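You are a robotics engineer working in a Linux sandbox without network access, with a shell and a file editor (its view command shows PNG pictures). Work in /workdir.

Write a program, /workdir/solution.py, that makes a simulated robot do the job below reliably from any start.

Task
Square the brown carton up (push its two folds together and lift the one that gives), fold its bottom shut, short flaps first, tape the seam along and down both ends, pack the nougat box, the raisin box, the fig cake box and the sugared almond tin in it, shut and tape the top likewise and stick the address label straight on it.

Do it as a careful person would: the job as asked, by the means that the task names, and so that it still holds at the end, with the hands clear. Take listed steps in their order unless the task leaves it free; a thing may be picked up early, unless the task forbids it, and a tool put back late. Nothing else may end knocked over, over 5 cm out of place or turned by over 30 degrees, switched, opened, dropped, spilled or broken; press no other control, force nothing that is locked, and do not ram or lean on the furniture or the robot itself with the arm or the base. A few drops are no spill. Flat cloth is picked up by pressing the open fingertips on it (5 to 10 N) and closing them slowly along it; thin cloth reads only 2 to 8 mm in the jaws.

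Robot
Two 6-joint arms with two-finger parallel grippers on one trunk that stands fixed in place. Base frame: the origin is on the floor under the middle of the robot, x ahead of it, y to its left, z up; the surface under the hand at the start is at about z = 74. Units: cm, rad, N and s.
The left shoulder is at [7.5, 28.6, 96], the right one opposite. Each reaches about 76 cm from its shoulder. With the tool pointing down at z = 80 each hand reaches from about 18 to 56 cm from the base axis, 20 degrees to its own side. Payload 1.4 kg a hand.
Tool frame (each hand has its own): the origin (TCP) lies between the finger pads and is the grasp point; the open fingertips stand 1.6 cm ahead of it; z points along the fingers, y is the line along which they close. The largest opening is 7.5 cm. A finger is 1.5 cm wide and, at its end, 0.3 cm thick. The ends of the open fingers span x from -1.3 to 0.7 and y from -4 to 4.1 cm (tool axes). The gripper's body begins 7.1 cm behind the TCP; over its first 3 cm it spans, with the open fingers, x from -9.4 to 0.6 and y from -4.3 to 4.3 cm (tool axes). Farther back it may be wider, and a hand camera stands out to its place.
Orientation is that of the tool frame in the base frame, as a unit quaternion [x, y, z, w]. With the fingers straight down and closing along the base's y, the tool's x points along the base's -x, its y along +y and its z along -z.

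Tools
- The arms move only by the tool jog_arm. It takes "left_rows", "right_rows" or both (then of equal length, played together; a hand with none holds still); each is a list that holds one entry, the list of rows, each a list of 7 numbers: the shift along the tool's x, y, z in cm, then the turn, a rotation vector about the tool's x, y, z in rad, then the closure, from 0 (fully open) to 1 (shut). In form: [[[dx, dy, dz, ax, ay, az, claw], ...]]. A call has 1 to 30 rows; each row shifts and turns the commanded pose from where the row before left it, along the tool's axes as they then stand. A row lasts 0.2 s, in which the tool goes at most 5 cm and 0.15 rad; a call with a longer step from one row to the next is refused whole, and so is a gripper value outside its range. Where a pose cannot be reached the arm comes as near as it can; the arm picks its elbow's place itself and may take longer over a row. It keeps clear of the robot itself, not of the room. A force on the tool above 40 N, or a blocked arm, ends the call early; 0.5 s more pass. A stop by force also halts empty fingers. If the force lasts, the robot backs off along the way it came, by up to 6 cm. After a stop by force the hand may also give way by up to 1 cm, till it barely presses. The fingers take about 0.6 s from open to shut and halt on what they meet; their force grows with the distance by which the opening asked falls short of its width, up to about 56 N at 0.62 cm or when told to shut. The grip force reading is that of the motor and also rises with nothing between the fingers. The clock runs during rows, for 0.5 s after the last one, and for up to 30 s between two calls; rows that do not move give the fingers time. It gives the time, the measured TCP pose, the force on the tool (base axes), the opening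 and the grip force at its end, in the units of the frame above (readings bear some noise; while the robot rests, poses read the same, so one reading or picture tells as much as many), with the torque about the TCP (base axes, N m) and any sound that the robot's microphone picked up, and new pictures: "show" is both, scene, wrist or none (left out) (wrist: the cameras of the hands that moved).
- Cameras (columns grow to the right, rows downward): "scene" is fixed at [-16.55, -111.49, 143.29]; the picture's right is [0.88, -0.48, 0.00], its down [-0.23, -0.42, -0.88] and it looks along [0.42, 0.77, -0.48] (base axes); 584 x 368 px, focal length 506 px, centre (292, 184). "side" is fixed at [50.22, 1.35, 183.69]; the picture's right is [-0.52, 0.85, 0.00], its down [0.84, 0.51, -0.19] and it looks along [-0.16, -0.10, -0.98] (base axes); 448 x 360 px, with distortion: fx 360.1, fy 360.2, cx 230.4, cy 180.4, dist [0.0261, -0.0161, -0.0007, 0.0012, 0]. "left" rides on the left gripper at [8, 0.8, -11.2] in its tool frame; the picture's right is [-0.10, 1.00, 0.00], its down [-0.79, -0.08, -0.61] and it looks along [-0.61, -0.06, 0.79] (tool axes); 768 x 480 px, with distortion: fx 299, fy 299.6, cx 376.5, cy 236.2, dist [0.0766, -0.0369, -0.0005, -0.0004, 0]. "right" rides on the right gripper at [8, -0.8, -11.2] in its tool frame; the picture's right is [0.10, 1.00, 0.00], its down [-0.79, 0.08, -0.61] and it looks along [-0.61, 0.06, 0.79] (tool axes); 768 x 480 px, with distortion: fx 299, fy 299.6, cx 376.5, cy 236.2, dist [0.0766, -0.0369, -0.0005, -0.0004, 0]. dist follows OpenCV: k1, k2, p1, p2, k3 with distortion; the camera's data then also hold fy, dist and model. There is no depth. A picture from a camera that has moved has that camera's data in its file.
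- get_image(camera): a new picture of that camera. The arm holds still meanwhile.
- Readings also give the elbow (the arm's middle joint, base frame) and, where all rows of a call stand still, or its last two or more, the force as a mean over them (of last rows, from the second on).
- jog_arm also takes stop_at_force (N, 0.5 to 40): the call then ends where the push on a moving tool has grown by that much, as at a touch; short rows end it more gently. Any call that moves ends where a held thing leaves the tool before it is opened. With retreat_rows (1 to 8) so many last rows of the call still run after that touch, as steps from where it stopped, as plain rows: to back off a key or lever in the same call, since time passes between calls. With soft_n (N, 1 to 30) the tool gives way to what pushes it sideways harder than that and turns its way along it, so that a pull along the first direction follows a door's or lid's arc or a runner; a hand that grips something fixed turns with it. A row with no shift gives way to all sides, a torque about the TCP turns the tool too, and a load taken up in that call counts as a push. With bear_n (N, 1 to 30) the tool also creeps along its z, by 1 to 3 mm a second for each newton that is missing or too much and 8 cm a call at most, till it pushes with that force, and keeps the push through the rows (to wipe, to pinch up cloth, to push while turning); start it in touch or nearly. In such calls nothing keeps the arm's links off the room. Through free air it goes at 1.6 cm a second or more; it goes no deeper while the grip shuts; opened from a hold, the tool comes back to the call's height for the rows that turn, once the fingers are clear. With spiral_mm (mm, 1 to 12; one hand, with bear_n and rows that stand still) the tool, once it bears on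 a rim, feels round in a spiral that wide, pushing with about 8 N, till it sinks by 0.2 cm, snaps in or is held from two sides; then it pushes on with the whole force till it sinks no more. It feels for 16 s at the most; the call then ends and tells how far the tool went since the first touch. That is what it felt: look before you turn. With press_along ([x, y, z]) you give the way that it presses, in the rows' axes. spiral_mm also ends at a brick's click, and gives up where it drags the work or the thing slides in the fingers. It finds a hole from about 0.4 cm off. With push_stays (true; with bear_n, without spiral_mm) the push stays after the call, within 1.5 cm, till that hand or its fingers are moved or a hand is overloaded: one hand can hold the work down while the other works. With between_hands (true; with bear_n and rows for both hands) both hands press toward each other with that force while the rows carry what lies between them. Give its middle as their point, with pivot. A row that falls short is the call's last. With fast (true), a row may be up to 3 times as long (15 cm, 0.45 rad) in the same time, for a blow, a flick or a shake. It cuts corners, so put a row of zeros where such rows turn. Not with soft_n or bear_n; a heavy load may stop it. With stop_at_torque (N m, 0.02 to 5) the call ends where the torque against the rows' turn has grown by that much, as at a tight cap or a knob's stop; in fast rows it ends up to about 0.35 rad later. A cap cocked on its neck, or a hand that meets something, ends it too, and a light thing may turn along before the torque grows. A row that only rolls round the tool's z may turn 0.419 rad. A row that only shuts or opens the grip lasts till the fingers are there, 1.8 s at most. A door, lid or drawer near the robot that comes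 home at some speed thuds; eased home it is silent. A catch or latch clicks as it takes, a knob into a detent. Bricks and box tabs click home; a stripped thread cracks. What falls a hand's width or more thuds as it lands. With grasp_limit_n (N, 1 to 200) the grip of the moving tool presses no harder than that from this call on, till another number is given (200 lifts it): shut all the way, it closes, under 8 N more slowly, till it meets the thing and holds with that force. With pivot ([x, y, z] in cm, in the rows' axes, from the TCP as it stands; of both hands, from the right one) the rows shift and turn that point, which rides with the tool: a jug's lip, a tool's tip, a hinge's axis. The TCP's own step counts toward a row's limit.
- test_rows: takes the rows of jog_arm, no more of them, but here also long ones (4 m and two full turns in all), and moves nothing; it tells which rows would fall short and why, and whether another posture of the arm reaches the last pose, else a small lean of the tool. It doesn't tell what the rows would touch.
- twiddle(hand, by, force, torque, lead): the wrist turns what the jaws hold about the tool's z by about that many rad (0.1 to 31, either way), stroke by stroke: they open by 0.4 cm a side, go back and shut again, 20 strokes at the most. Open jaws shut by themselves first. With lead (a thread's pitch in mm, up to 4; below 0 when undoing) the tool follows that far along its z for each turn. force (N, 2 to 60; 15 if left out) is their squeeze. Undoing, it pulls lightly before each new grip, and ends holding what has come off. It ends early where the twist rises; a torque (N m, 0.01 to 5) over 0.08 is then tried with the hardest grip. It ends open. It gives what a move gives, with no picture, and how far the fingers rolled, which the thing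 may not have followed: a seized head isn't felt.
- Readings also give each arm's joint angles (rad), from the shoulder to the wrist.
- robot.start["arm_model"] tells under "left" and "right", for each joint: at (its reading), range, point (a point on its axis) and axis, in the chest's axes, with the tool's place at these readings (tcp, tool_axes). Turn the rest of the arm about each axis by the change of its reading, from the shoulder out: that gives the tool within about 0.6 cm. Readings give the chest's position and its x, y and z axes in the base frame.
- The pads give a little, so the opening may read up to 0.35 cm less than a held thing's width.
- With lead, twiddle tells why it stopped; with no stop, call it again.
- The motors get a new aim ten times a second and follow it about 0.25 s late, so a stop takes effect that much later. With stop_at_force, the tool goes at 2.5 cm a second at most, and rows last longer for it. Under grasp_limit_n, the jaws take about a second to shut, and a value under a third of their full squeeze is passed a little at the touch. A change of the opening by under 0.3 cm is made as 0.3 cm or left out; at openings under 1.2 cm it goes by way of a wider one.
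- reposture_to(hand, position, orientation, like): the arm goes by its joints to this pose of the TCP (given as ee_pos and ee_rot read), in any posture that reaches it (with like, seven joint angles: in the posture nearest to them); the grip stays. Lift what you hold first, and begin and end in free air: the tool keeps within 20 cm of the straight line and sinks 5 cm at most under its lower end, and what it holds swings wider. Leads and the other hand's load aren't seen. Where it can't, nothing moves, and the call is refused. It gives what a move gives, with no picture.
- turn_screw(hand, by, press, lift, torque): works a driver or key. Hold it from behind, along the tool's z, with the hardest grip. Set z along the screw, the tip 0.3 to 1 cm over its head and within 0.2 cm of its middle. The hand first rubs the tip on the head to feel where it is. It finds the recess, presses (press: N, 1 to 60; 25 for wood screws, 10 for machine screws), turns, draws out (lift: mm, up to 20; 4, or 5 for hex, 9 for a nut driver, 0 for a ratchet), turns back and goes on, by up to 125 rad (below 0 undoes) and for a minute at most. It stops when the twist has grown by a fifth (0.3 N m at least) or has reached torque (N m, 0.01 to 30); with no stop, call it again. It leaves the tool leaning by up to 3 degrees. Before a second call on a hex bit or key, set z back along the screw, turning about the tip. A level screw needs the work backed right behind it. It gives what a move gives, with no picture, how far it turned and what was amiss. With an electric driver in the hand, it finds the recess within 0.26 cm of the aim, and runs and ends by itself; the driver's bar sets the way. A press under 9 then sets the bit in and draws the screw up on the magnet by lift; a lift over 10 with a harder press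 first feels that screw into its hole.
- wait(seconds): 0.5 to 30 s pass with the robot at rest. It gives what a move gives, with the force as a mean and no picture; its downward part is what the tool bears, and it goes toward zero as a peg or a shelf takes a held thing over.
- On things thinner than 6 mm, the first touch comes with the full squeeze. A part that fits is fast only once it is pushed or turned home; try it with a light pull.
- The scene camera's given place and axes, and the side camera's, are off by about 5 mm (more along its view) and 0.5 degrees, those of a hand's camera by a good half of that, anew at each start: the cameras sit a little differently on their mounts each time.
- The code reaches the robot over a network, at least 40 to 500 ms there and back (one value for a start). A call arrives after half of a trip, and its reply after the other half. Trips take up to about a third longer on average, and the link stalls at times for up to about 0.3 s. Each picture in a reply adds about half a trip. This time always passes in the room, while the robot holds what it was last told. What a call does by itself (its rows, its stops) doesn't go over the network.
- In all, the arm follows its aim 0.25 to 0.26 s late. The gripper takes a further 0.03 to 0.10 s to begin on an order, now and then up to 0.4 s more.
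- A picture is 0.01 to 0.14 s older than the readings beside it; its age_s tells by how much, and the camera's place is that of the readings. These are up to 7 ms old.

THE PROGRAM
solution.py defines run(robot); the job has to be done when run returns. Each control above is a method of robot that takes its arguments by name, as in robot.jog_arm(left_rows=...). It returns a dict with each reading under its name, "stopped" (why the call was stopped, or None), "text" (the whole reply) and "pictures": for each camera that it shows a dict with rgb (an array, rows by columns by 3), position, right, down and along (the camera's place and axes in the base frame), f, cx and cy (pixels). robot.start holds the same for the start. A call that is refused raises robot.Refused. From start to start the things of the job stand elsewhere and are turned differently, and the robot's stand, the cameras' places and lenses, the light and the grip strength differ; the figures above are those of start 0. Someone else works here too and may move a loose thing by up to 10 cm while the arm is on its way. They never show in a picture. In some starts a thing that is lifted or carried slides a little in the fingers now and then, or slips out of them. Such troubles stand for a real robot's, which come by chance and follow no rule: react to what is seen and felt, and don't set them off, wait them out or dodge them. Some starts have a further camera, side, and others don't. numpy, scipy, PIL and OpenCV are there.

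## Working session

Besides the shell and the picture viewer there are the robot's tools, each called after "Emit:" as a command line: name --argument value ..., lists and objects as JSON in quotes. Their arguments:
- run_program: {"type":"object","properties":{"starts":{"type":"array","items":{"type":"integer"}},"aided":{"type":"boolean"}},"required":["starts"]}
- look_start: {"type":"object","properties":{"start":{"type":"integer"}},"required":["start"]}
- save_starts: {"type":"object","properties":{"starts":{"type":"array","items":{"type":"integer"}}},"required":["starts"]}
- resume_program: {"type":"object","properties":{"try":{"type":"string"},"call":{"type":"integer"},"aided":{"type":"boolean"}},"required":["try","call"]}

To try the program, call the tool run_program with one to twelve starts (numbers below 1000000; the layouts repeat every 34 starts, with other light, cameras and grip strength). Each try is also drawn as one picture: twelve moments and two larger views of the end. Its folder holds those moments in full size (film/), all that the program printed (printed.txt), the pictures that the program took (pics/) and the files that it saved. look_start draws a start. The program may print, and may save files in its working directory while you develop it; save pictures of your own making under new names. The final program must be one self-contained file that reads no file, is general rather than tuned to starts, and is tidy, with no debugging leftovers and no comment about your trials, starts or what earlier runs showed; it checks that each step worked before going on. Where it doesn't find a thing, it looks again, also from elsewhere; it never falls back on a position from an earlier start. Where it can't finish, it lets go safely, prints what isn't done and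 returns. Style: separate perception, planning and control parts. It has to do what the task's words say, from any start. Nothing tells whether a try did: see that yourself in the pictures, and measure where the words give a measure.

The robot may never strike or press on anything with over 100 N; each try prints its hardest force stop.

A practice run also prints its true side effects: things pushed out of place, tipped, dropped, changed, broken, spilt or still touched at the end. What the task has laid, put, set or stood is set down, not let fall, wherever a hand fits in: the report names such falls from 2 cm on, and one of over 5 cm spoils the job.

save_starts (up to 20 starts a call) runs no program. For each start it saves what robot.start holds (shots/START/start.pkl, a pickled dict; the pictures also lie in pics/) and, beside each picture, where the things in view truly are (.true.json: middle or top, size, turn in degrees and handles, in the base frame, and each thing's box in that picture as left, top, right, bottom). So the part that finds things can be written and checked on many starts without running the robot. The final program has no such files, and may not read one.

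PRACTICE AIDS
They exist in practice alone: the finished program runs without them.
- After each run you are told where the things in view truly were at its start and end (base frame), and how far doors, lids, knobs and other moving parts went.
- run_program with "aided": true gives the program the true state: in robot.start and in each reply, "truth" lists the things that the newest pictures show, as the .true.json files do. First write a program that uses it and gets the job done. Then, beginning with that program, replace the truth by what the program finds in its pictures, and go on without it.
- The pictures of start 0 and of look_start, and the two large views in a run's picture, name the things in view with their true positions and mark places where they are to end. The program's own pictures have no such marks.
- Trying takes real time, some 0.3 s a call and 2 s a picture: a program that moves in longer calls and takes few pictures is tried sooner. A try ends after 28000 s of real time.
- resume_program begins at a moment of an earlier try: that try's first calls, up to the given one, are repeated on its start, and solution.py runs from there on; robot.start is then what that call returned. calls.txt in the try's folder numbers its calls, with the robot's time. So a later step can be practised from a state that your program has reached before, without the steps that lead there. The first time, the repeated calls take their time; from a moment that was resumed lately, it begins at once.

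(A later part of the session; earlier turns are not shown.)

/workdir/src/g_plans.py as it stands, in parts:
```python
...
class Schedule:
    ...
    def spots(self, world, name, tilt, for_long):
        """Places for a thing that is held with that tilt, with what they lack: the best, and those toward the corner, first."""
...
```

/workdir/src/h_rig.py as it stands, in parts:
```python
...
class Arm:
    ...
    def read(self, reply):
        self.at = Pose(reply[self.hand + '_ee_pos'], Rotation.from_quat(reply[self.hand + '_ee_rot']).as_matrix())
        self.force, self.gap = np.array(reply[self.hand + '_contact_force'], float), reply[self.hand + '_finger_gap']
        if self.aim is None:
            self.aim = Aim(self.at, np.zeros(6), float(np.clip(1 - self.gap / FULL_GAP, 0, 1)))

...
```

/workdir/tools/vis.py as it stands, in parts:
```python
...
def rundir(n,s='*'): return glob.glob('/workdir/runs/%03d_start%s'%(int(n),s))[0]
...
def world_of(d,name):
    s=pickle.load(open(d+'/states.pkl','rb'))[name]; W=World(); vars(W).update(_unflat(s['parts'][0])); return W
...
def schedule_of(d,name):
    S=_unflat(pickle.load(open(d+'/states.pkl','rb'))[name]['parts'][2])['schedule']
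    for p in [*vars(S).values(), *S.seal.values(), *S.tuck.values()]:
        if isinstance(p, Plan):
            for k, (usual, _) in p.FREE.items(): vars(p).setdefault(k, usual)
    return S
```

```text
truly, at the end (base frame, cm): brown carton middle [39.7, -14.5, 74.2], turned -90.0 degrees; nougat box middle [41.9, 23.6, 75.2], turned 100.0 degrees; brown carton inside top [35.5, -14.5, 81.8], turned -90.0 degrees; raisin box middle [25.4, 20.5, 75.8], turned 149.0 degrees; fig cake box middle [28.4, 6.4, 83.4], turned -4.0 degrees; sugared almond tin middle [41.0, 0.7, 76.9], turned 12.0 degrees; address label middle [50.2, 13.0, 81.5], turned -90.0 degrees; brown carton left bottom flap middle [31.5, -11.0, 74.8], turned to 0.0 degrees (shut 90.0, open 0.0); brown carton left wall middle [39.7, -11.0, 74.8], turned to 2.0 degrees (shut 90.0, open 0.0); brown carton front bottom flap middle [31.1, -14.5, 74.2], turned to 0.0 degrees (shut 90.0, open 0.0); label feeder middle [52.8, 13.0, 77.7], turned -90.0 degrees; brown carton left top flap middle [47.9, -11.0, 74.8], turned to 0.0 degrees (shut 90.0, open 0.0); brown carton right bottom flap middle [31.4, -33.0, 74.4], turned to -0.0 degrees (shut 90.0, open 0.0); brown carton back bottom flap middle [31.1, -29.5, 75.1], turned to 0.0 degrees (shut 90.0, open 0.0); brown carton front top flap middle [48.3, -14.5, 74.2], turned to 0.0 degrees (shut 90.0, open 0.0); brown carton right wall middle [39.7, -33.0, 74.4], turned to 2.0 degrees (shut 90.0, open 0.0)
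truly, parts that move: brown carton left bottom flap turns from 90 (shut) to 0 (open) degrees: 0 at the start, 0 to 0 on the way, 0 at the end; brown carton front bottom flap turns from 90 (shut) to 0 (open) degrees: 0 at the start, 0 to 0 on the way, 0 at the end; brown carton left wall turns from 90 (shut) to 0 (open) degrees: 2 at the start, 2 to 2 on the way, 2 at the end; brown carton back bottom flap turns from 90 (shut) to 0 (open) degrees: 0 at the start, 0 to 0 on the way, 0 at the end; brown carton left top flap turns from 90 (shut) to 0 (open) degrees: 0 at the start, 0 to 0 on the way, 0 at the end; brown carton back wall turns from 90 (shut) to 0 (open) degrees: 178 at the start, 178 to 178 on the way, 178 at the end; brown carton front top flap turns from 90 (shut) to 0 (open) degrees: 0 at the start, 0 to 0 on the way, 0 at the end; brown carton right bottom flap turns from 90 (shut) to 0 (open) degrees: -0 at the start, -0 to -0 on the way, -0 at the end

start 67: the program ran to its end; ended at 1566 s after 1045 calls; force stops 0; side effects: none; picture: runs/120_start67/film.png
truly, at the start (base frame, cm): brown carton middle [40.1, -9.5, 74.2], turned -61.0 degrees; nougat box middle [60.0, 26.3, 75.2], turned 6.0 degrees; brown carton inside top [36.5, -11.5, 81.8], turned -61.0 degrees; raisin box middle [38.1, 35.2, 75.8], turned -101.0 degrees; fig cake box middle [42.7, 23.8, 75.5], turned -13.0 degrees; sugared almond tin middle [43.1, 13.2, 76.9], turned 59.0 degrees; address label middle [56.8, 14.8, 81.5], turned -101.0 degrees; brown carton left bottom flap middle [31.2, -10.4, 74.8], turned to 0.0 degrees (shut 90.0, open 0.0); brown carton front bottom flap middle [32.6, -13.7, 74.2], turned to 0.0 degrees (shut 90.0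, open 0.0); brown carton left wall middle [38.4, -6.4, 74.8], turned to 2.0 degrees (shut 90.0, open 0.0); brown carton left top flap middle [45.6, -2.4, 74.8], turned to 0.0 degrees (shut 90.0, open 0.0); brown carton front top flap middle [47.7, -5.3, 74.2], turned to 0.0 degrees (shut 90.0, open 0.0); brown carton back bottom flap middle [39.9, -26.8, 75.1], turned to 0.0 degrees (shut 90.0, open 0.0); brown carton back wall middle [47.4, -22.6, 75.1], turned to 178.0 degrees (shut 90.0, open 0.0); brown carton right bottom flap middle [41.9, -29.6, 74.4], turned to -0.0 degrees (shut 90.0, open 0.0); brown carton back top flap middle [55.0, -18.4, 75.1], turned to 0.0 degrees (shut 90.0, open 0.0)
truly, at the end (base frame, cm): brown carton middle [56.2, -4.1, 79.0], turned -3.0 degrees; address label middle [56.0, -8.7, 84.0], turned -93.0 degrees; red tape gun middle [45.3, -44.8, 76.9], turned 28.0 degrees; brown carton left top flap middle [48.5, -11.3, 83.4], turned to 89.9 degrees (shut 90.0, open 0.0); brown carton left wall middle [44.7, -11.2, 79.0], turned to 89.8 degrees (shut 90.0, open 0.0); brown carton back top flap middle [55.7, -15.6, 83.8], turned to 90.1 degrees (shut 90.0, open 0.0); brown carton back wall middle [55.5, -19.4, 79.0], turned to 90.2 degrees (shut 90.0, open 0.0); label feeder middle [59.3, 14.3, 77.7], turned -101.0 degrees
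truly, parts that move: brown carton left bottom flap turns from 90 (shut) to 0 (open) degrees: 0 at the start, -0.4 to 134.7 on the way, 89.7 at the end; brown carton front bottom flap turns from 90 (shut) to 0 (open) degrees: 0 at the start, -6.3 to 90.3 on the way, 90 at the end; brown carton left wall turns from 90 (shut) to 0 (open) degrees: 2 at the start, 2 to 92.1 on the way, 89.8 at the end; brown carton left top flap turns from 90 (shut) to 0 (open) degrees: 0 at the start, -0.4 to 111 on the way, 89.9 at the end; brown carton front top flap turns from 90 (shut) to 0 (open) degrees: 0 at the start, -12.7 to 90.3 on the way, 90.2 at the end; brown carton back bottom flap turns from 90 (shut) to 0 (open) degrees: 0 at the start, -4.6 to 90.3 on the way, 90 at the end; brown carton back wall turns from 90 (shut) to 0 (open) degrees: 178 at the start, 45 to 178 on the way, 90.2 at the end; brown carton right bottom flap turns from 90 (shut) to 0 (open) degrees: -0 at the start, -1.1 to 116.3 on the way, 89.7 at the end
#342 !! stopped in row 7 (right hand): the held thing left the tool; the commanded pose is now the measured one approach:2250 tape:2697 insist:2194
#342 TROUBLE stopped in row 7 (right hand): the held thing left the tool; the commanded pose is now the measured one approach:2250 tape:2697 insist:2194 TRUE [43.6 -10.9 86.4] yaw 0 sh -0 up[87 52 87 51] low[0 nan -0 1]
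#666 !! stopped in row 16 (left hand): the held thing left the tool; the commanded pose is now the measured one approach:2250 pack:2642 insist:2194
#666 TROUBLE stopped in row 16 (left hand): the held thing left the tool; the commanded pose is now the measured one approach:2250 pack:2642 insist:2194 TRUE [39.9 -2 79 ] yaw -127 sh 0 up[1 0 -0 -0] low[90 nan 90 90]
#670 !! left row 1 (row 1: joint 4 at its end (1 is at the shoulder); short by 2.7 cm and 0.105 rad) seek:2146 insist:2199 run:3052
#670 TROUBLE a hand fell short of its goal seek:2146 insist:2199 run:3052 TRUE [39.9 -1.9 79 ] yaw -127 sh 0 up[1 0 -0 -0] low[nan nan 90 90]
Done.

start 48: the program ran to its end; ended at 1886 s after 1064 calls; force stops 0; side effects: none; picture: runs/120_start48/film.png
truly, at the start (base frame, cm): brown carton middle [54.7, -19.5, 74.2], turned -90.0 degrees; nougat box middle [53.2, 11.5, 75.2], turned -88.0 degrees; brown carton inside top [50.5, -19.5, 81.8], turned -90.0 degrees; raisin box middle [44.0, 20.5, 75.8], turned -137.0 degrees; fig cake box middle [45.9, 4.4, 75.5], turned 82.0 degrees; sugared almond tin middle [56.6, -0.8, 76.9], turned -113.0 degrees; address label middle [65.2, 8.0, 81.5], turned -90.0 degrees; brown carton left bottom flap middle [46.5, -16.0, 74.8], turned to 0.0 degrees (shut 90.0, open 0.0); brown carton front bottom flap middle [46.1, -19.5, 74.2], turned to 0.0 degrees (shut 90.0, open 0.0); brown carton back bottom flap middle [46.1, -34.5, 75.1], turned to 0.0 degrees (shut 90.0, open 0.0); brown carton left wall middle [54.7, -16.0, 74.8], turned to 2.0 degrees (shut 90.0, open 0.0); brown carton right bottom flap middle [46.4, -38.0, 74.4], turned to -0.0 degrees (shut 90.0, open 0.0); brown carton back wall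 middle [54.7, -34.5, 75.1], turned to 178.0 degrees (shut 90.0, open 0.0); brown carton right wall middle [54.7, -38.0, 74.4], turned to 2.0 degrees (shut 90.0, open 0.0); brown carton left top flap middle [62.9, -16.0, 74.8], turned to 0.0 degrees (shut 90.0, open 0.0); brown carton front top flap middle [63.3, -19.5, 74.2], turned to 0.0 degrees (shut 90.0, open 0.0)
truly, at the end (base frame, cm): brown carton middle [56.6, -2.9, 79.0], turned -3.0 degrees; address label middle [56.1, -7.9, 84.1], turned -96.0 degrees; brown carton left top flap middle [48.8, -10.2, 83.4], turned to 89.7 degrees (shut 90.0, open 0.0); brown carton left wall middle [45.0, -10.0, 79.0], turned to 89.9 degrees (shut 90.0, open 0.0); brown carton back top flap middle [55.9, -14.5, 83.8], turned to 89.9 degrees (shut 90.0, open 0.0); brown carton back wall middle [55.7, -18.3, 79.0], turned to 90.1 degrees (shut 90.0, open 0.0)
truly, parts that move: brown carton left bottom flap turns from 90 (shut) to 0 (open) degrees: 0 at the start, -0.2 to 128.7 on the way, 89.7 at the end; brown carton front bottom flap turns from 90 (shut) to 0 (open) degrees: 0 at the start, -5 to 90.2 on the way, 90 at the end; brown carton back bottom flap turns from 90 (shut) to 0 (open) degrees: 0 at the start, -0.8 to 90.3 on the way, 90 at the end; brown carton left wall turns from 90 (shut) to 0 (open) degrees: 2 at the start, 2 to 135 on the way, 89.9 at the end; brown carton right bottom flap turns from 90 (shut) to 0 (open) degrees: -0 at the start, -1.2 to 119.9 on the way, 89.7 at the end; brown carton back wall turns from 90 (shut) to 0 (open) degrees: 178 at the start, 45 to 178 on the way, 90.1 at the end; brown carton right wall turns from 90 (shut) to 0 (open) degrees: 2 at the start, 2 to 91.7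 on the way, 89.9 at the end; brown carton left top flap turns from 90 (shut) to 0 (open) degrees: 0 at the start, -1.4 to 107.2 on the way, 89.7 at the end
#151 TROUBLE the finger has missed the rim pin_rim:2332 crack:2340 square:2309 TRUE [52.2 -23.6 74.7] z-axis -19/0 sh 88 T[0 0 -0 nan] B[0 0 -0 -0]
Done.

start 92: the program ran to its end; ended at 1773 s after 952 calls; force stops 0; side effects: none; picture: runs/120_start92/film.png
truly, at the start (base frame, cm): brown carton middle [54.1, -21.1, 74.2], turned -91.0 degrees; nougat box middle [55.5, 21.3, 75.2], turned -100.0 degrees; brown carton inside top [49.9, -21.0, 81.8], turned -91.0 degrees; raisin box middle [43.1, 21.2, 75.8], turned -138.0 degrees; fig cake box middle [45.5, 5.3, 75.5], turned -50.0 degrees; sugared almond tin middle [56.7, 7.1, 76.9], turned 87.0 degrees; address label middle [66.2, 9.0, 81.5], turned -95.0 degrees; brown carton left bottom flap middle [45.9, -17.4, 74.8], turned to 0.0 degrees (shut 90.0, open 0.0); brown carton front bottom flap middle [45.5, -20.9, 74.2], turned to 0.0 degrees (shut 90.0, open 0.0); brown carton back bottom flap middle [45.1, -35.9, 75.1], turned to 0.0 degrees (shut 90.0, open 0.0); brown carton left wall middle [54.2, -17.6, 74.8], turned to 2.0 degrees (shut 90.0, open 0.0); brown carton right bottom flap middle [45.4, -39.5, 74.4], turned to -0.0 degrees (shut 90.0, open 0.0); brown carton back wall middle [53.8, -36.1, 75.1], turned to 178.0 degrees (shut 90.0, open 0.0); brown carton left top flap middle [62.4, -17.8, 74.8], turned to 0.0 degrees (shut 90.0, open 0.0); brown carton right wall middle [53.7, -39.7, 74.4], turned to 2.0 degrees (shut 90.0, open 0.0); brown carton front top flap middle [62.7, -21.3, 74.2], turned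 to 0.0 degrees (shut 90.0, open 0.0)
truly, at the end (base frame, cm): brown carton middle [56.1, -5.9, 79.0], turned -2.0 degrees; address label middle [55.8, -10.3, 84.1], turned -92.0 degrees; brown carton left top flap middle [48.4, -13.3, 83.4], turned to 89.8 degrees (shut 90.0, open 0.0); brown carton left wall middle [44.6, -13.2, 79.0], turned to 90.1 degrees (shut 90.0, open 0.0); brown carton back top flap middle [55.6, -17.5, 83.8], turned to 90.1 degrees (shut 90.0, open 0.0); brown carton back wall middle [55.5, -21.3, 79.0], turned to 89.9 degrees (shut 90.0, open 0.0); brown carton front top flap middle [56.0, -9.7, 83.8], turned to 90.1 degrees (shut 90.0, open 0.0)
truly, parts that move: brown carton left bottom flap turns from 90 (shut) to 0 (open) degrees: 0 at the start, -0.1 to 134.9 on the way, 89.7 at the end; brown carton front bottom flap turns from 90 (shut) to 0 (open) degrees: 0 at the start, -6.1 to 90.3 on the way, 90 at the end; brown carton back bottom flap turns from 90 (shut) to 0 (open) degrees: 0 at the start, -1.2 to 90.3 on the way, 90 at the end; brown carton left wall turns from 90 (shut) to 0 (open) degrees: 2 at the start, 2 to 135 on the way, 90.1 at the end; brown carton right bottom flap turns from 90 (shut) to 0 (open) degrees: -0 at the start, -0.7 to 121.7 on the way, 89.7 at the end; brown carton back wall turns from 90 (shut) to 0 (open) degrees: 178 at the start, 45 to 178 on the way, 89.9 at the end; brown carton left top flap turns from 90 (shut) to 0 (open) degrees: 0 at the start, -0.9 to 112 on the way, 89.8 at the end; brown carton right wall turns from 90 (shut) to 0 (open) degrees: 2 at the start, 2 to 135 on the way, 90.1 at the end
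Done.

start 61: the program ran to its end; ended at 1074 s after 573 calls; force stops 0; side effects: none; picture: runs/120_start61/film.png
truly, at the start (base frame, cm): brown carton middle [49.6, -24.3, 74.2], turned -104.0 degrees; nougat box middle [49.7, 15.0, 75.2], turned 47.0 degrees; brown carton inside top [45.5, -23.3, 81.8], turned -104.0 degrees; raisin box middle [37.0, 5.7, 75.8], turned 68.0 degrees; fig cake box middle [49.4, 2.4, 75.5], turned 26.0 degrees; sugared almond tin middle [58.8, -7.0, 76.9], turned 88.0 degrees; address label middle [63.2, 4.3, 81.5], turned -76.0 degrees; brown carton back bottom flap middle [37.5, -36.7, 75.1], turned to 0.0 degrees (shut 90.0, open 0.0); brown carton front bottom flap middle [41.2, -22.2, 74.2], turned to 0.0 degrees (shut 90.0, open 0.0); brown carton left bottom flap middle [42.5, -18.9, 74.8], turned to 0.0 degrees (shut 90.0, open 0.0); brown carton right bottom flap middle [37.0, -40.2, 74.4], turned to -0.0 degrees (shut 90.0, open 0.0); brown carton back wall middle [45.8, -38.8, 75.1], turned to 178.0 degrees (shut 90.0, open 0.0); brown carton left wall middle [50.4, -20.9, 74.8], turned to 2.0 degrees (shut 90.0, open 0.0); brown carton back top flap middle [54.2, -41.0, 75.1], turned to 0.0 degrees (shut 90.0, open 0.0); brown carton front top flap middle [57.9, -26.5, 74.2], turned to 0.0 degrees (shut 90.0, open 0.0); brown carton left top flap middle [58.4, -23.0, 74.8], turned to 0.0 degrees (shut 90.0, open 0.0)
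truly, at the end (base frame, cm): brown carton middle [70.9, -4.5, 85.3], turned -12.0 degrees; nougat box middle [37.8, 22.2, 75.2], turned 0.0 degrees; brown carton inside top [72.4, -12.6, 82.4], turned -12.0 degrees; raisin box middle [48.7, 27.9, 75.8], turned 120.0 degrees; fig cake box middle [35.8, 30.9, 75.5], turned 0.0 degrees; sugared almond tin middle [46.5, 16.6, 76.9], turned 73.0 degrees; address label middle [63.2, 4.3, 81.5], turned -76.0 degrees; brown carton back top flap middle [61.7, -18.2, 91.2], turned to 1.3 degrees (shut 90.0, open 0.0); brown carton left top flap middle [56.0, -9.3, 82.8], turned to 0.8 degrees (shut 90.0, open 0.0); brown carton front top flap middle [64.7, -3.3, 91.2], turned to 0.5 degrees (shut 90.0, open 0.0); brown carton back wall middle [67.8, -19.6, 85.3], turned to 90.1 degrees (shut 90.0, open 0.0); brown carton right top flap middle [70.9, -12.4, 99.1], turned to 0.0 degrees (shut 90.0, open 0.0); brown carton left wall middle [61.9, -10.5, 77.1], turned to 89.9 degrees (shut 90.0, open 0.0); label feeder middle [65.7, 4.9, 77.7], turned -76.0 degrees
truly, parts that move: brown carton back bottom flap turns from 90 (shut) to 0 (open) degrees: 0 at the start, -7.2 to 90.3 on the way, 90.2 at the end; brown carton front bottom flap turns from 90 (shut) to 0 (open) degrees: 0 at the start, -5.1 to 90 on the way, 90 at the end; brown carton left bottom flap turns from 90 (shut) to 0 (open) degrees: 0 at the start, -0.2 to 129.1 on the way, 89.9 at the end; brown carton right bottom flap turns from 90 (shut) to 0 (open) degrees: -0 at the start, -1.9 to 121.4 on the way, 89.9 at the end; brown carton back wall turns from 90 (shut) to 0 (open) degrees: 178 at the start, 45 to 178 on the way, 90.1 at the end; brown carton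 left wall turns from 90 (shut) to 0 (open) degrees: 2 at the start, 2 to 135 on the way, 89.9 at the end; brown carton back top flap turns from 90 (shut) to 0 (open) degrees: 0 at the start, 0 to 6.9 on the way, 1.3 at the end; brown carton front top flap turns from 90 (shut) to 0 (open) degrees: 0 at the start, -2 to 2.7 on the way, 0.5 at the end
#519 TROUBLE the carton does not lie on its end wall topple:2414 insist:2194 run:3052 TRUE [69.3 -12.1 85.3] z-axis 168/43 sh 0 T[1 1 0 0] B[nan 90 nan nan]
#573 END 12 lay it on its end Trouble('the carton is not to be seen') run:3052 insist:2199 seek:2149

start 40: the program ran to its end; ended at 1867 s after 958 calls; force stops 0; side effects: none; picture: runs/120_start40/film.png
truly, at the start (base frame, cm): brown carton middle [46.1, -13.7, 74.2], turned -73.0 degrees; nougat box middle [40.2, 24.3, 75.2], turned -82.0 degrees; brown carton inside top [42.1, -14.9, 81.8], turned -73.0 degrees; raisin box middle [30.8, 20.8, 75.8], turned -107.0 degrees; fig cake box middle [35.3, 9.8, 75.5], turned 35.0 degrees; sugared almond tin middle [51.9, 8.8, 76.9], turned -49.0 degrees; address label middle [61.1, 10.9, 81.5], turned -91.0 degrees; brown carton left bottom flap middle [37.2, -12.8, 74.8], turned to 0.0 degrees (shut 90.0, open 0.0); brown carton front bottom flap middle [37.9, -16.2, 74.2], turned to 0.0 degrees (shut 90.0, open 0.0); brown carton left wall middle [45.1, -10.3, 74.8], turned to 2.0 degrees (shut 90.0, open 0.0); brown carton back bottom flap middle [42.4, -30.5, 75.1], turned to 0.0 degrees (shut 90.0, open 0.0); brown carton left top flap middle [52.9, -7.8, 74.8], turned to 0.0 degrees (shut 90.0, open 0.0); brown carton front top flap middle [54.4, -11.1, 74.2], turned to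 0.0 degrees (shut 90.0, open 0.0); label feeder middle [63.7, 10.8, 77.7], turned -91.0 degrees; brown carton right bottom flap middle [43.8, -33.8, 74.4], turned to -0.0 degrees (shut 90.0, open 0.0); brown carton back wall middle [50.6, -28.0, 75.1], turned to 178.0 degrees (shut 90.0, open 0.0)
truly, at the end (base frame, cm): brown carton middle [54.5, -10.6, 79.0], turned -6.0 degrees; address label middle [54.2, -15.1, 84.0], turned -96.0 degrees; red tape gun middle [44.5, -48.9, 76.9], turned 13.0 degrees; brown carton left top flap middle [46.5, -17.4, 83.4], turned to 89.7 degrees (shut 90.0, open 0.0); brown carton left wall middle [42.7, -17.1, 79.0], turned to 89.4 degrees (shut 90.0, open 0.0); brown carton back top flap middle [53.5, -22.1, 83.8], turned to 90.0 degrees (shut 90.0, open 0.0); brown carton back wall middle [53.1, -25.9, 79.0], turned to 90.6 degrees (shut 90.0, open 0.0); brown carton front top flap middle [54.1, -14.4, 83.8], turned to 90.0 degrees (shut 90.0, open 0.0)
truly, parts that move: brown carton left bottom flap turns from 90 (shut) to 0 (open) degrees: 0 at the start, -0.8 to 134.4 on the way, 89.7 at the end; brown carton front bottom flap turns from 90 (shut) to 0 (open) degrees: 0 at the start, -5.3 to 90.3 on the way, 90 at the end; brown carton left wall turns from 90 (shut) to 0 (open) degrees: 2 at the start, 2 to 91 on the way, 89.4 at the end; brown carton back bottom flap turns from 90 (shut) to 0 (open) degrees: 0 at the start, -2.6 to 90.3 on the way, 90 at the end; brown carton left top flap turns from 90 (shut) to 0 (open) degrees: 0 at the start, -1.1 to 108.8 on the way, 89.7 at the end; brown carton front top flap turns from 90 (shut) to 0 (open) degrees: 0 at the start, -11.9 to 90.1 on the way, 90 at the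 end; brown carton right bottom flap turns from 90 (shut) to 0 (open) degrees: -0 at the start, -1.3 to 121.1 on the way, 89.7 at the end; brown carton back wall turns from 90 (shut) to 0 (open) degrees: 178 at the start, 45 to 178 on the way, 90.6 at the end
Done.

start 69: the program ran to its end; ended at 1661 s after 958 calls; force stops 0; side effects: none; picture: runs/120_start69/film.png
truly, at the start (base frame, cm): brown carton middle [41.6, -12.6, 74.2], turned 13.0 degrees; nougat box middle [44.6, 18.9, 75.2], turned -85.0 degrees; brown carton inside top [42.5, -16.7, 81.8], turned 13.0 degrees; raisin box middle [32.8, 20.9, 75.8], turned 148.0 degrees; fig cake box middle [33.5, 9.4, 75.5], turned 171.0 degrees; sugared almond tin middle [42.4, 34.7, 76.9], turned 53.0 degrees; address label middle [55.7, 14.3, 81.5], turned -101.0 degrees; brown carton left wall middle [38.1, -13.3, 74.8], turned to 2.0 degrees (shut 90.0, open 0.0); brown carton left bottom flap middle [40.0, -21.4, 74.8], turned to 0.0 degrees (shut 90.0, open 0.0); brown carton left top flap middle [36.3, -5.3, 74.8], turned to 0.0 degrees (shut 90.0, open 0.0); brown carton front bottom flap middle [43.5, -21.0, 74.2], turned to 0.0 degrees (shut 90.0, open 0.0); brown carton front top flap middle [39.7, -4.1, 74.2], turned to 0.0 degrees (shut 90.0, open 0.0); label feeder middle [58.2, 13.8, 77.7], turned -101.0 degrees; brown carton back wall middle [56.2, -9.2, 75.1], turned to 178.0 degrees (shut 90.0, open 0.0); brown carton back bottom flap middle [58.1, -17.7, 75.1], turned to 0.0 degrees (shut 90.0, open 0.0); brown carton back top flap middle [54.3, -0.8, 75.1], turned to 0.0 degrees (shut 90.0, open 0.0)
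truly, at the end (base frame, cm): brown carton middle [56.5, -5.7, 79.0], turned -2.0 degrees; address label middle [56.1, -9.9, 84.0], turned -92.0 degrees; red tape gun middle [46.7, -51.1, 76.9], turned -3.0 degrees; brown carton left top flap middle [48.9, -13.1, 83.4], turned to 89.8 degrees (shut 90.0, open 0.0); brown carton left wall middle [45.1, -13.0, 79.0], turned to 89.5 degrees (shut 90.0, open 0.0); brown carton back top flap middle [56.2, -17.2, 83.8], turned to 90.1 degrees (shut 90.0, open 0.0); brown carton back wall middle [56.1, -21.1, 79.0], turned to 90.5 degrees (shut 90.0, open 0.0); label feeder middle [58.2, 13.8, 77.7], turned -101.0 degrees; brown carton front top flap middle [56.3, -9.5, 83.8], turned to 90.1 degrees (shut 90.0, open 0.0)
truly, parts that move: brown carton left wall turns from 90 (shut) to 0 (open) degrees: 2 at the start, 2 to 135 on the way, 89.5 at the end; brown carton left bottom flap turns from 90 (shut) to 0 (open) degrees: 0 at the start, -0.8 to 131 on the way, 89.7 at the end; brown carton left top flap turns from 90 (shut) to 0 (open) degrees: 0 at the start, -1 to 107.8 on the way, 89.8 at the end; brown carton front bottom flap turns from 90 (shut) to 0 (open) degrees: 0 at the start, -6.6 to 90 on the way, 90 at the end; brown carton front top flap turns from 90 (shut) to 0 (open) degrees: 0 at the start, -12.4 to 90.1 on the way, 90.1 at the end; brown carton back wall turns from 90 (shut) to 0 (open) degrees: 178 at the start, 45 to 178 on the way, 90.5 at the end; brown carton back bottom flap turns from 90 (shut) to 0 (open) degrees: 0 at the start, -9.1 to 90.3 on the way, 90 at the end; brown carton back top flap turns from 90 (shut) to 0 (open) degrees: 0 at the start, -9 to 90.3 on the way, 90.1 at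 the end
Done.

start 37: the program ran to its end; ended at 2130 s after 1062 calls; force stops 0; side effects: none; picture: runs/120_start37/film.png
truly, at the start (base frame, cm): brown carton middle [32.0, -7.2, 74.2], turned -68.0 degrees; nougat box middle [43.6, 16.1, 75.2], turned -94.0 degrees; brown carton inside top [28.1, -8.8, 81.8], turned -68.0 degrees; raisin box middle [33.8, 37.9, 75.8], turned -119.0 degrees; fig cake box middle [28.2, 11.3, 75.5], turned -172.0 degrees; sugared almond tin middle [49.4, -2.5, 76.9], turned 165.0 degrees; address label middle [54.0, 13.4, 81.5], turned -96.0 degrees; brown carton left bottom flap middle [23.1, -7.0, 74.8], turned to 0.0 degrees (shut 90.0, open 0.0); brown carton left wall middle [30.7, -4.0, 74.8], turned to 2.0 degrees (shut 90.0, open 0.0); brown carton front bottom flap middle [24.0, -10.5, 74.2], turned to 0.0 degrees (shut 90.0, open 0.0); brown carton left top flap middle [38.4, -0.9, 74.8], turned to 0.0 degrees (shut 90.0, open 0.0); label feeder middle [56.6, 13.1, 77.7], turned -96.0 degrees; brown carton front top flap middle [40.1, -4.0, 74.2], turned to 0.0 degrees (shut 90.0, open 0.0); brown carton back bottom flap middle [29.6, -24.4, 75.1], turned to 0.0 degrees (shut 90.0, open 0.0); brown carton back wall middle [37.6, -21.1, 75.1], turned to 178.0 degrees (shut 90.0, open 0.0); brown carton right bottom flap middle [31.3, -27.5, 74.4], turned to -0.0 degrees (shut 90.0, open 0.0)
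truly, at the end (base frame, cm): brown carton middle [50.0, 1.8, 79.0], turned 4.0 degrees; address label middle [50.1, -2.6, 84.0], turned -86.0 degrees; red tape gun middle [45.4, -52.4, 76.9], turned 11.0 degrees; brown carton left top flap middle [43.3, -6.4, 83.4], turned to 89.8 degrees (shut 90.0, open 0.0); brown carton left wall middle [39.5, -6.7, 79.0], turned to 89.7 degrees (shut 90.0, open 0.0); brown carton back top flap middle [50.9, -9.7, 83.8], turned to 90.1 degrees (shut 90.0, open 0.0); brown carton back wall middle [51.2, -13.5, 79.0], turned to 90.3 degrees (shut 90.0, open 0.0); label feeder middle [56.6, 13.1, 77.7], turned -96.0 degrees; brown carton front top flap middle [50.3, -2.0, 83.8], turned to 90.1 degrees (shut 90.0, open 0.0)
truly, parts that move: brown carton left bottom flap turns from 90 (shut) to 0 (open) degrees: 0 at the start, 0 to 138.6 on the way, 89.7 at the end; brown carton left wall turns from 90 (shut) to 0 (open) degrees: 2 at the start, 2 to 135 on the way, 89.7 at the end; brown carton front bottom flap turns from 90 (shut) to 0 (open) degrees: 0 at the start, -5 to 90.1 on the way, 90 at the end; brown carton left top flap turns from 90 (shut) to 0 (open) degrees: 0 at the start, -0.9 to 109.8 on the way, 89.8 at the end; brown carton front top flap turns from 90 (shut) to 0 (open) degrees: 0 at the start, -10.8 to 90.3 on the way, 90.1 at the end; brown carton back bottom flap turns from 90 (shut) to 0 (open) degrees: 0 at the start, -3 to 90.3 on the way, 90 at the end; brown carton back wall turns from 90 (shut) to 0 (open) degrees: 178 at the start, 45 to 178 on the way, 90.3 at the end; brown carton right bottom flap turns from 90 (shut) to 0 (open) degrees: -0 at the start, -2.1 to 121.7 on the way, 89.7 at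 the end
#76 !! stopped in row 6 (left hand): the held thing left the tool; the commanded pose is now the measured one take:2559 take_goods:2588 park:2618
#76 TROUBLE stopped in row 6 (left hand): the held thing left the tool; the commanded pose is now the measured one take:2559 take_goods:2588 park:2618 TRUE [34.8 -14.2 74.6] z-axis 22/-1 sh 88 T[0 nan nan 0] B[0 0 -0 nan]
#162 TROUBLE the finger has missed the rim pin_rim:2332 crack:2340 square:2309 TRUE [48.4 -19.3 74.7] z-axis -14/0 sh 88 T[0 0 -0 nan] B[0 0 -0 0]
#205 !! stopped in row 7 (left hand): the arm was blocked (hand on something outside); the commanded pose is now the m press:2323 pin_rim:2329 crack:2340
#205 TROUBLE stopped in row 7 (left hand): the arm was blocked (hand on something outside); the commanded pose is now the measured one press:2323 pin_rim:2329 crack:2340 TRUE [48.5 -19.6 74.7] z-axis -14/-0 sh 88 T[0 nan -0 nan] B[0 0 -0 -0]
Done.

start 39: the program did not end by itself; ended at 133 s after 55 calls; force stops 0; side effects: pc almonds is still touched; picture: runs/120_start39/film.png
truly, at the start (base frame, cm): brown carton middle [48.8, -9.7, 74.2], turned -90.0 degrees; nougat box middle [41.8, 35.7, 75.2], turned -58.0 degrees; brown carton inside top [44.6, -9.7, 81.8], turned -90.0 degrees; raisin box middle [30.8, 22.4, 75.8], turned -41.0 degrees; fig cake box middle [29.8, 9.6, 75.5], turned 7.0 degrees; sugared almond tin middle [39.2, 10.0, 76.9], turned -3.0 degrees; address label middle [50.0, 14.5, 81.5], turned -67.0 degrees; brown carton front bottom flap middle [40.2, -9.8, 74.2], turned to 0.0 degrees (shut 90.0, open 0.0); brown carton left bottom flap middle [40.5, -6.2, 74.8], turned to 0.0 degrees (shut 90.0, open 0.0); label feeder middle [52.4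, 15.5, 77.7], turned -67.0 degrees; brown carton back bottom flap middle [40.3, -24.7, 75.1], turned to 0.0 degrees (shut 90.0, open 0.0); brown carton left wall middle [48.8, -6.2, 74.8], turned to 2.0 degrees (shut 90.0, open 0.0); brown carton right bottom flap middle [40.7, -28.3, 74.4], turned to -0.0 degrees (shut 90.0, open 0.0); brown carton back wall middle [48.9, -24.7, 75.1], turned to 178.0 degrees (shut 90.0, open 0.0); brown carton right wall middle [48.9, -28.2, 74.4], turned to 2.0 degrees (shut 90.0, open 0.0); brown carton left top flap middle [57.0, -6.2, 74.8], turned to 0.0 degrees (shut 90.0, open 0.0)
truly, at the end (base frame, cm): brown carton middle [48.8, -9.7, 74.2], turned -90.0 degrees; nougat box middle [41.8, 35.7, 75.2], turned -58.0 degrees; brown carton inside top [44.6, -9.7, 81.8], turned -90.0 degrees; raisin box middle [30.8, 22.4, 75.8], turned -41.0 degrees; fig cake box middle [30.7, 43.6, 75.5], turned 29.0 degrees; sugared almond tin middle [39.6, 9.8, 84.9], turned -3.0 degrees; address label middle [50.0, 14.5, 81.5], turned -67.0 degrees; label feeder middle [52.4, 15.5, 77.7], turned -67.0 degrees; brown carton left bottom flap middle [40.5, -6.2, 74.8], turned to 0.0 degrees (shut 90.0, open 0.0); brown carton left wall middle [48.8, -6.2, 74.8], turned to 2.0 degrees (shut 90.0, open 0.0); brown carton front bottom flap middle [40.2, -9.8, 74.2], turned to 0.0 degrees (shut 90.0, open 0.0); brown carton left top flap middle [57.0, -6.2, 74.8], turned to 0.0 degrees (shut 90.0, open 0.0); brown carton front top flap middle [57.4, -9.7, 74.2], turned to 0.0 degrees (shut 90.0, open 0.0); brown carton right bottom flap middle [40.7, -28.3, 74.4], turned to -0.0 degrees (shut 90.0, open 0.0); brown carton back bottom flap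 middle [40.3, -24.7, 75.1], turned to 0.0 degrees (shut 90.0, open 0.0); brown carton right wall middle [48.9, -28.2, 74.4], turned to 2.0 degrees (shut 90.0, open 0.0)
truly, parts that move: brown carton front bottom flap turns from 90 (shut) to 0 (open) degrees: 0 at the start, 0 to 0 on the way, 0 at the end; brown carton left bottom flap turns from 90 (shut) to 0 (open) degrees: 0 at the start, 0 to 0 on the way, 0 at the end; brown carton back bottom flap turns from 90 (shut) to 0 (open) degrees: 0 at the start, 0 to 0 on the way, 0 at the end; brown carton left wall turns from 90 (shut) to 0 (open) degrees: 2 at the start, 2 to 2 on the way, 2 at the end; brown carton right bottom flap turns from 90 (shut) to 0 (open) degrees: -0 at the start, -0 to -0 on the way, -0 at the end; brown carton back wall turns from 90 (shut) to 0 (open) degrees: 178 at the start, 178 to 178 on the way, 178 at the end; brown carton right wall turns from 90 (shut) to 0 (open) degrees: 2 at the start, 2 to 2 on the way, 2 at the end; brown carton left top flap turns from 90 (shut) to 0 (open) degrees: 0 at the start, 0 to 0 on the way, 0 at the end

start 45: the program ran to its end; ended at 1280 s after 801 calls; force stops 0; side effects: none; picture: runs/120_start45/film.png
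truly, at the start (base frame, cm): brown carton middle [45.2, -8.3, 74.2], turned -85.0 degrees; nougat box middle [53.8, 30.6, 75.2], turned 119.0 degrees; brown carton inside top [41.0, -8.7, 81.8], turned -85.0 degrees; raisin box middle [40.3, 26.6, 75.8], turned -96.0 degrees; fig cake box middle [45.6, 11.7, 75.5], turned -75.0 degrees; sugared almond tin middle [73.0, 27.4, 76.9], turned 70.0 degrees; address label middle [57.6, 12.5, 81.5], turned -95.0 degrees; brown carton left bottom flap middle [36.7, -5.6, 74.8], turned to 0.0 degrees (shut 90.0, open 0.0); brown carton front bottom flap middle [36.6, -9.1, 74.2], turned to 0.0 degrees (shut 90.0, open 0.0); brown carton left wall middle [44.9, -4.8, 74.8], turned to 2.0 degrees (shut 90.0, open 0.0); brown carton back bottom flap middle [37.9, -24.0, 75.1], turned to 0.0 degrees (shut 90.0, open 0.0); label feeder middle [60.2, 12.2, 77.7], turned -95.0 degrees; brown carton right bottom flap middle [38.6, -27.5, 74.4], turned to -0.0 degrees (shut 90.0, open 0.0); brown carton back wall middle [46.5, -23.3, 75.1], turned to 178.0 degrees (shut 90.0, open 0.0); brown carton left top flap middle [53.1, -4.1, 74.8], turned to 0.0 degrees (shut 90.0, open 0.0); brown carton front top flap middle [53.8, -7.6, 74.2], turned to 0.0 degrees (shut 90.0, open 0.0)
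truly, at the end (base frame, cm): brown carton middle [40.5, 2.3, 79.0], turned 51.0 degrees; nougat box middle [48.0, -8.0, 75.9], turned 52.0 degrees; brown carton inside top [46.5, -2.5, 74.8], turned 51.0 degrees; raisin box middle [48.1, 1.9, 76.5], turned 51.0 degrees; fig cake box middle [42.0, -5.4, 76.2], turned 51.0 degrees; sugared almond tin middle [42.9, 43.1, 76.9], turned 84.0 degrees; address label middle [57.6, 12.5, 81.5], turned -95.0 degrees; brown carton left top flap middle [39.5, -11.2, 87.3], turned to 1.1 degrees (shut 90.0, open 0.0); brown carton front top flap middle [40.5, 2.3, 87.7], turned to 0.1 degrees (shut 90.0, open 0.0); brown carton left wall middle [39.4, -11.2, 79.0], turned to 89.8 degrees (shut 90.0, open 0.0); brown carton right top flap middle [53.5, 6.1, 87.3], turned to 0.2 degrees (shut 90.0, open 0.0); red tape gun middle [56.5, -48.2, 76.9], turned 5.0 degrees; brown carton back top flap middle [52.5, -7.4, 87.6], turned to -0.1 degrees (shut 90.0, open 0.0); brown carton right wall middle [53.5, 6.1, 79.0], turned to 89.8 degrees (shut 90.0, open 0.0); brown carton left bottom flap middle [41.8, -8.3, 74.6], turned to 89.7 degrees (shut 90.0, open 0.0); brown carton front bottom flap middle [43.5, -0.1, 74.2], turned to 89.8 degrees (shut 90.0, open 0.0)
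truly, parts that move: brown carton left bottom flap turns from 90 (shut) to 0 (open) degrees: 0 at the start, -0.2 to 128.3 on the way, 89.7 at the end; brown carton front bottom flap turns from 90 (shut) to 0 (open) degrees: 0 at the start, -4.8 to 90.3 on the way, 89.8 at the end; brown carton left wall turns from 90 (shut) to 0 (open) degrees: 2 at the start, 2 to 135 on the way, 89.8 at the end; brown carton back bottom flap turns from 90 (shut) to 0 (open) degrees: 0 at the start, -3.1 to 90.3 on the way, 90 at the end; brown carton right bottom flap turns from 90 (shut) to 0 (open) degrees: -0 at the start, -1.3 to 124.4 on the way, 89.7 at the end; brown carton back wall turns from 90 (shut) to 0 (open) degrees: 178 at the start, 45 to 178 on the way, 90.2 at the end; brown carton left top flap turns from 90 (shut) to 0 (open) degrees: 0 at the start, 0 to 1.2 on the way, 1.1 at the end; brown carton front top flap turns from 90 (shut) to 0 (open) degrees: 0 at the start, -7.7 to 2.5 on the way, 0.1 at the end
#499 !! stopped in row 6 (left hand): the held thing left the tool; the commanded pose is now the measured one approach:2250 pack:2642 insist:2194
#499 TROUBLE stopped in row 6 (left hand): the held thing left the tool; the commanded pose is now the measured one approach:2250 pack:2642 insist:2194 TRUE [46.5 -2.8 79.1] yaw -128 sh 0 up[1 -1 0 0] low[nan 90 90 90]
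#801 END 17 pack the sugared almond tin Trouble('the sugared almond tin does not keep its place') insist:2194 pack:2639 take_goods:2588 take:2552 approach:2256
```

```bash
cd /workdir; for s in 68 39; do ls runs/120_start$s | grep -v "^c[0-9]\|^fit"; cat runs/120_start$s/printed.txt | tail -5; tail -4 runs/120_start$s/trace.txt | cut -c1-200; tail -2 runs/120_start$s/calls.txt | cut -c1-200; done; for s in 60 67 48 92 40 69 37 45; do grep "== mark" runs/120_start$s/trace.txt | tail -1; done
```

```text
calls.txt
film
film.png
log.pkl
pics
printed.txt
solution.py
states.pkl
trace.txt
#22 find sugared almond tin [40.8 0.7 -0 ] TRUE [41 0.7 76.9] y12.0 t0 3s
#22 == mark 1 sim 41 real 226
#22 >> clear the work area
#26 see fig cake box lss [28 6.7 -3.4] -> [28 6.9 -3.9] 31 0.86 TRUE [28.2 6.5 75.5] y-4.0 t0 0s
33 86.6 s jog_arm
34 88.4 s jog_arm
calls.txt
film
film.png
log.pkl
pics
printed.txt
solution.py
states.pkl
trace.txt
#22 == mark 1 sim 46 real 193
#22 >> clear the work area
#26 see fig cake box lss [29.9 9.5 7.8] -> [29.9 9.7 7.6] 30 0.83 TRUE [29.8 9.6 75.5] y7.0 t0 0s
#47 see sugared almond tin lss [39.8 10 -0 ] -> [39.8 10.1 0 ] 19 0.55 TRUE [39.2 10 76.9] y-3.0 t0 1s
54 130.3 s jog_arm
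55 132.4 s jog_arm
#905 == mark end sim 1420 real 2251
#1045 == mark end sim 1566 real 2425
#1064 == mark end sim 1886 real 2801
#952 == mark end sim 1773 real 2633
#958 == mark end sim 1867 real 2724
#958 == mark end sim 1661 real 2507
#1062 == mark end sim 2130 real 2979
#801 == mark end sim 1278 real 1935
```

```bash
cd /workdir && (dmesg 2>/dev/null | tail -3; cat /sys/fs/cgroup/memory.events 2>/dev/null; cat /sys/fs/cgroup/memory.max /sys/fs/cgroup/memory.peak 2>/dev/null; free -m | head -2); cat > /tmp/t2.py <<'EOF'
exec(open('/workdir/tools/vis.py').read())
import tracemalloc,resource
d=rundir(120,68); W=world_of(d,'1'); S=schedule_of(d,'1'); print(len(S.balls),len(S.footprints), resource.getrusage(0).ru_maxrss//1024)
tracemalloc.start(); t=time.time(); sp=S.spots(W,'fig cake box',0,True); print('spots peak MB',tracemalloc.get_traced_memory()[1]/1e6,time.time()-t, sp[0][0], sp[0][1].p)
EOF
python3 /tmp/t2.py; grep -n "def distances" -A6 src/*.py; grep -n "    def distance" -A12 src/a_geometry.py; grep -n "    def entry" -A14 src/a_geometry.py
```

```text
               total        used        free      shared  buff/cache   available
Mem:            3984         345        3695          13         134        3638
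467 44 97
spots peak MB 1041.247803 2.02435302734375 0.0 [28. 41. 74.]
src/f_room.py:44:def distances(blocks, points):
src/f_room.py-45-    """From the points to each block, along a new last axis."""
src/f_room.py-46-    R, p, half = (np.array(column) for column in zip(*((b.pose.R, b.pose.p, b.half) for b in blocks)))
src/f_room.py-47-    drum = np.array([b.form is DRUM for b in blocks])
src/f_room.py-48-    local = (points @ np.hstack(R)).reshape(*points.shape[:-1], -1, 3) - np.einsum('ki,kij->kj', p, R)
src/f_room.py-49-    d = abs(local) - half
src/f_room.py-50-    d[..., drum, :2] = (norm(local[..., drum, :2]) - half[drum, 0])[..., None] * (1, 0) - (0, 99)
147:    def distance(self, points):
148-        d = abs(self.local(points)) - self.half
149-        return norm(np.maximum(d, 0)) + np.minimum(d.max(-1), 0)
150-
151-    def entry(self, eye, points):
152-        """Where the rays from the eye through the points enter it, as a share of the way to them; inf if they miss."""
153-        normals, offsets = self.form[:2]
154-        start = self.local(eye) / self.half
155-        closing = (self.local(points) / self.half - start) @ normals.T
156-        share = (offsets - normals @ start) / np.where(abs(closing) < 1e-9, 1e-9, closing)
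157-        enter, leave = np.where(closing < -1e-9, share, 0).max(1), np.where(closing < -1e-9, np.inf, share).min(1)
158-        return np.where(enter < leave, enter, np.inf)
151:    def entry(self, eye, points):
152-        """Where the rays from the eye through the points enter it, as a share of the way to them; inf if they miss."""
153-        normals, offsets = self.form[:2]
154-        start = self.local(eye) / self.half
155-        closing = (self.local(points) / self.half - start) @ normals.T
156-        share = (offsets - normals @ start) / np.where(abs(closing) < 1e-9, 1e-9, closing)
157-        enter, leave = np.where(closing < -1e-9, share, 0).max(1), np.where(closing < -1e-9, np.inf, share).min(1)
158-        return np.where(enter < leave, enter, np.inf)
```

```bash
cd /workdir && grep -n "pack the sugared" -A22 runs/120_start45/trace.txt | cut -c1-150 | sed 's/sugared almond //g'; echo; grep -n "lay it on its end" -B3 -A6 runs/120_start61/trace.txt | cut -c1-210
```

```text
106:#608 >> pack the tin
107-#612 see tin lss [73.4 27.1 0 ] -> [74.1 27.9 0.1] 21 0.83 TRUE [73 27.4 76.9] y70.0 t0 0s
108-#631 see tin lss [44 44 30] -> NONE TRUE [42.9 43.1 76.9] y84.0 t0 1s
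109-#637 see tin lrss [44 44 30] -> [44 43.3 28.4] 25 0.49 TRUE [42.9 43.1 76.9] y84.0 t0 5s
110-#641 see tin lss [44 43.3 28.4] -> NONE TRUE [42.9 43.1 76.9] y84.0 t0 2s
111-#647 see tin lrss [44 43.3 28.4] -> [43.3 43.4 28.4] 25 0.50 TRUE [42.9 43.1 76.9] y84.0 t0 4s
112-#651 see tin lss [43.3 43.4 28.4] -> NONE TRUE [42.9 43.1 76.9] y84.0 t0 1s
113-#657 see tin lrss [43.3 43.4 28.4] -> [43.4 43.4 28.4] 26 0.50 TRUE [42.9 43.1 76.9] y84.0 t0 2s
114-#657 RETRY after None
115-#663 see carton lrss [46.5 -3.1 50.3 -0.1 1.9 0.7 2.3 0.2] -> [46.2 -2.8 50.9 -0.4 1.9 2.1 2.6 1 ] 138 0.80 TRUE [46.4 -2.5 79.1] yaw -129 sh 0 up
116-#667 see tin lss [43.4 43.4 28.4] -> NONE TRUE [42.9 43.1 76.9] y84.0 t0 2s
117-#673 see tin lrss [43.4 43.4 28.4] -> [43.4 43.4 28.4] 26 0.51 TRUE [42.9 43.1 76.9] y84.0 t0 2s
118-#677 see tin lss [43.4 43.4 28.4] -> NONE TRUE [42.9 43.1 76.9] y84.0 t0 1s
119-#683 see tin lrss [43.4 43.4 28.4] -> [43.4 43.5 28.4] 26 0.51 TRUE [42.9 43.1 76.9] y84.0 t0 1s
120-#687 see tin lss [43.4 43.5 28.4] -> NONE TRUE [42.9 43.1 76.9] y84.0 t0 1s
121-#693 see tin lrss [43.4 43.5 28.4] -> [43.4 43.5 28.4] 26 0.51 TRUE [42.9 43.1 76.9] y84.0 t0 1s
122-#693 RETRY after None
123-#699 see carton lrss [46.2 -2.8 50.9 -0.4 1.9 2.1 2.5 1 ] -> [46.2 -2.8 50.9 -0.3 1.9 2.2 2.4 0.9] 138 0.79 TRUE [46.4 -2.5 79.1] yaw -129 sh 0 up
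124-#703 see tin lss [43.4 43.5 28.4] -> NONE TRUE [42.9 43.1 76.9] y84.0 t0 1s
125-#709 see tin lrss [43.4 43.5 28.4] -> [43.4 43.6 28.4] 26 0.52 TRUE [42.9 43.1 76.9] y84.0 t0 1s
126-#713 see tin lss [43.4 43.6 28.4] -> NONE TRUE [42.9 43.1 76.9] y84.0 t0 1s
127-#719 see tin lrss [43.4 43.6 28.4] -> [43.4 43.5 28.4] 26 0.52 TRUE [42.9 43.1 76.9] y84.0 t0 1s
128-#723 see tin lss [43.4 43.5 28.4] -> NONE TRUE [42.9 43.1 76.9] y84.0 t0 2s
--
146:#801 END 17 pack the tin Trouble('the tin does not keep its place') insist:2194 pack:2639 take_goods:2588 take:2552 
147-#801 == mark end sim 1278 real 1935

78-#490 == mark 11 sim 863 real 1389
79-#490 >> put the tape gun back
80-#496 == mark 12 sim 879 real 1413
81:#496 >> lay it on its end
82-#502 see carton lrss [51.1 -12.2 1.5 0 89.9 83.6 89.8 88.8] -> [51.1 -12.2 1.5 0.1 89.9 83.9 89.7 89 ] 149 0.82 TRUE [50.8 -11.6 86.4] yaw 2 sh -0 up[90 90 90 90] low[nan 0 -0 1] 0s
83-#519 see carton lrss [51.7 -11.8 -2.1] -> NONE TRUE [69.3 -12.1 85.3] z-axis 168/43 sh 0 T[1 1 0 0] B[nan 90 nan nan] 7s
84-#519 TROUBLE the carton does not lie on its end wall topple:2414 insist:2194 run:3052 TRUE [69.3 -12.1 85.3] z-axis 168/43 sh 0 T[1 1 0 0] B[nan 90 nan nan]
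85-#519 RETRY after None
86-#531 see carton lrss [51.7 -11.8 -2.1] -> NONE 12s
87-#537 see carton lrss [51.7 -11.8 -2.1] -> NONE TRUE [69.3 -12 85.3] z-axis 168/43 sh 0 T[1 1 0 0] B[nan nan nan nan] 13s
--
91-#561 see carton lrss [51.7 -11.8 -2.1] -> NONE TRUE [69.3 -12.1 85.3] z-axis 169/43 sh 0 T[1 1 0 nan] B[nan 90 nan nan] 12s
92-#567 see carton lrss [51.7 -11.8 -2.1] -> NONE TRUE [69.3 -12.1 85.3] z-axis 168/43 sh 0 T[1 1 0 0] B[nan 90 nan nan] 13s
93-#573 see carton lrss [51.7 -11.8 -2.1] -> NONE TRUE [69.3 -12 85.3] z-axis 168/43 sh 0 T[1 1 0 0] B[nan nan nan nan] 12s
94:#573 END 12 lay it on its end Trouble('the carton is not to be seen') run:3052 insist:2199 seek:2149
95-#573 == mark end sim 1072 real 1727
```

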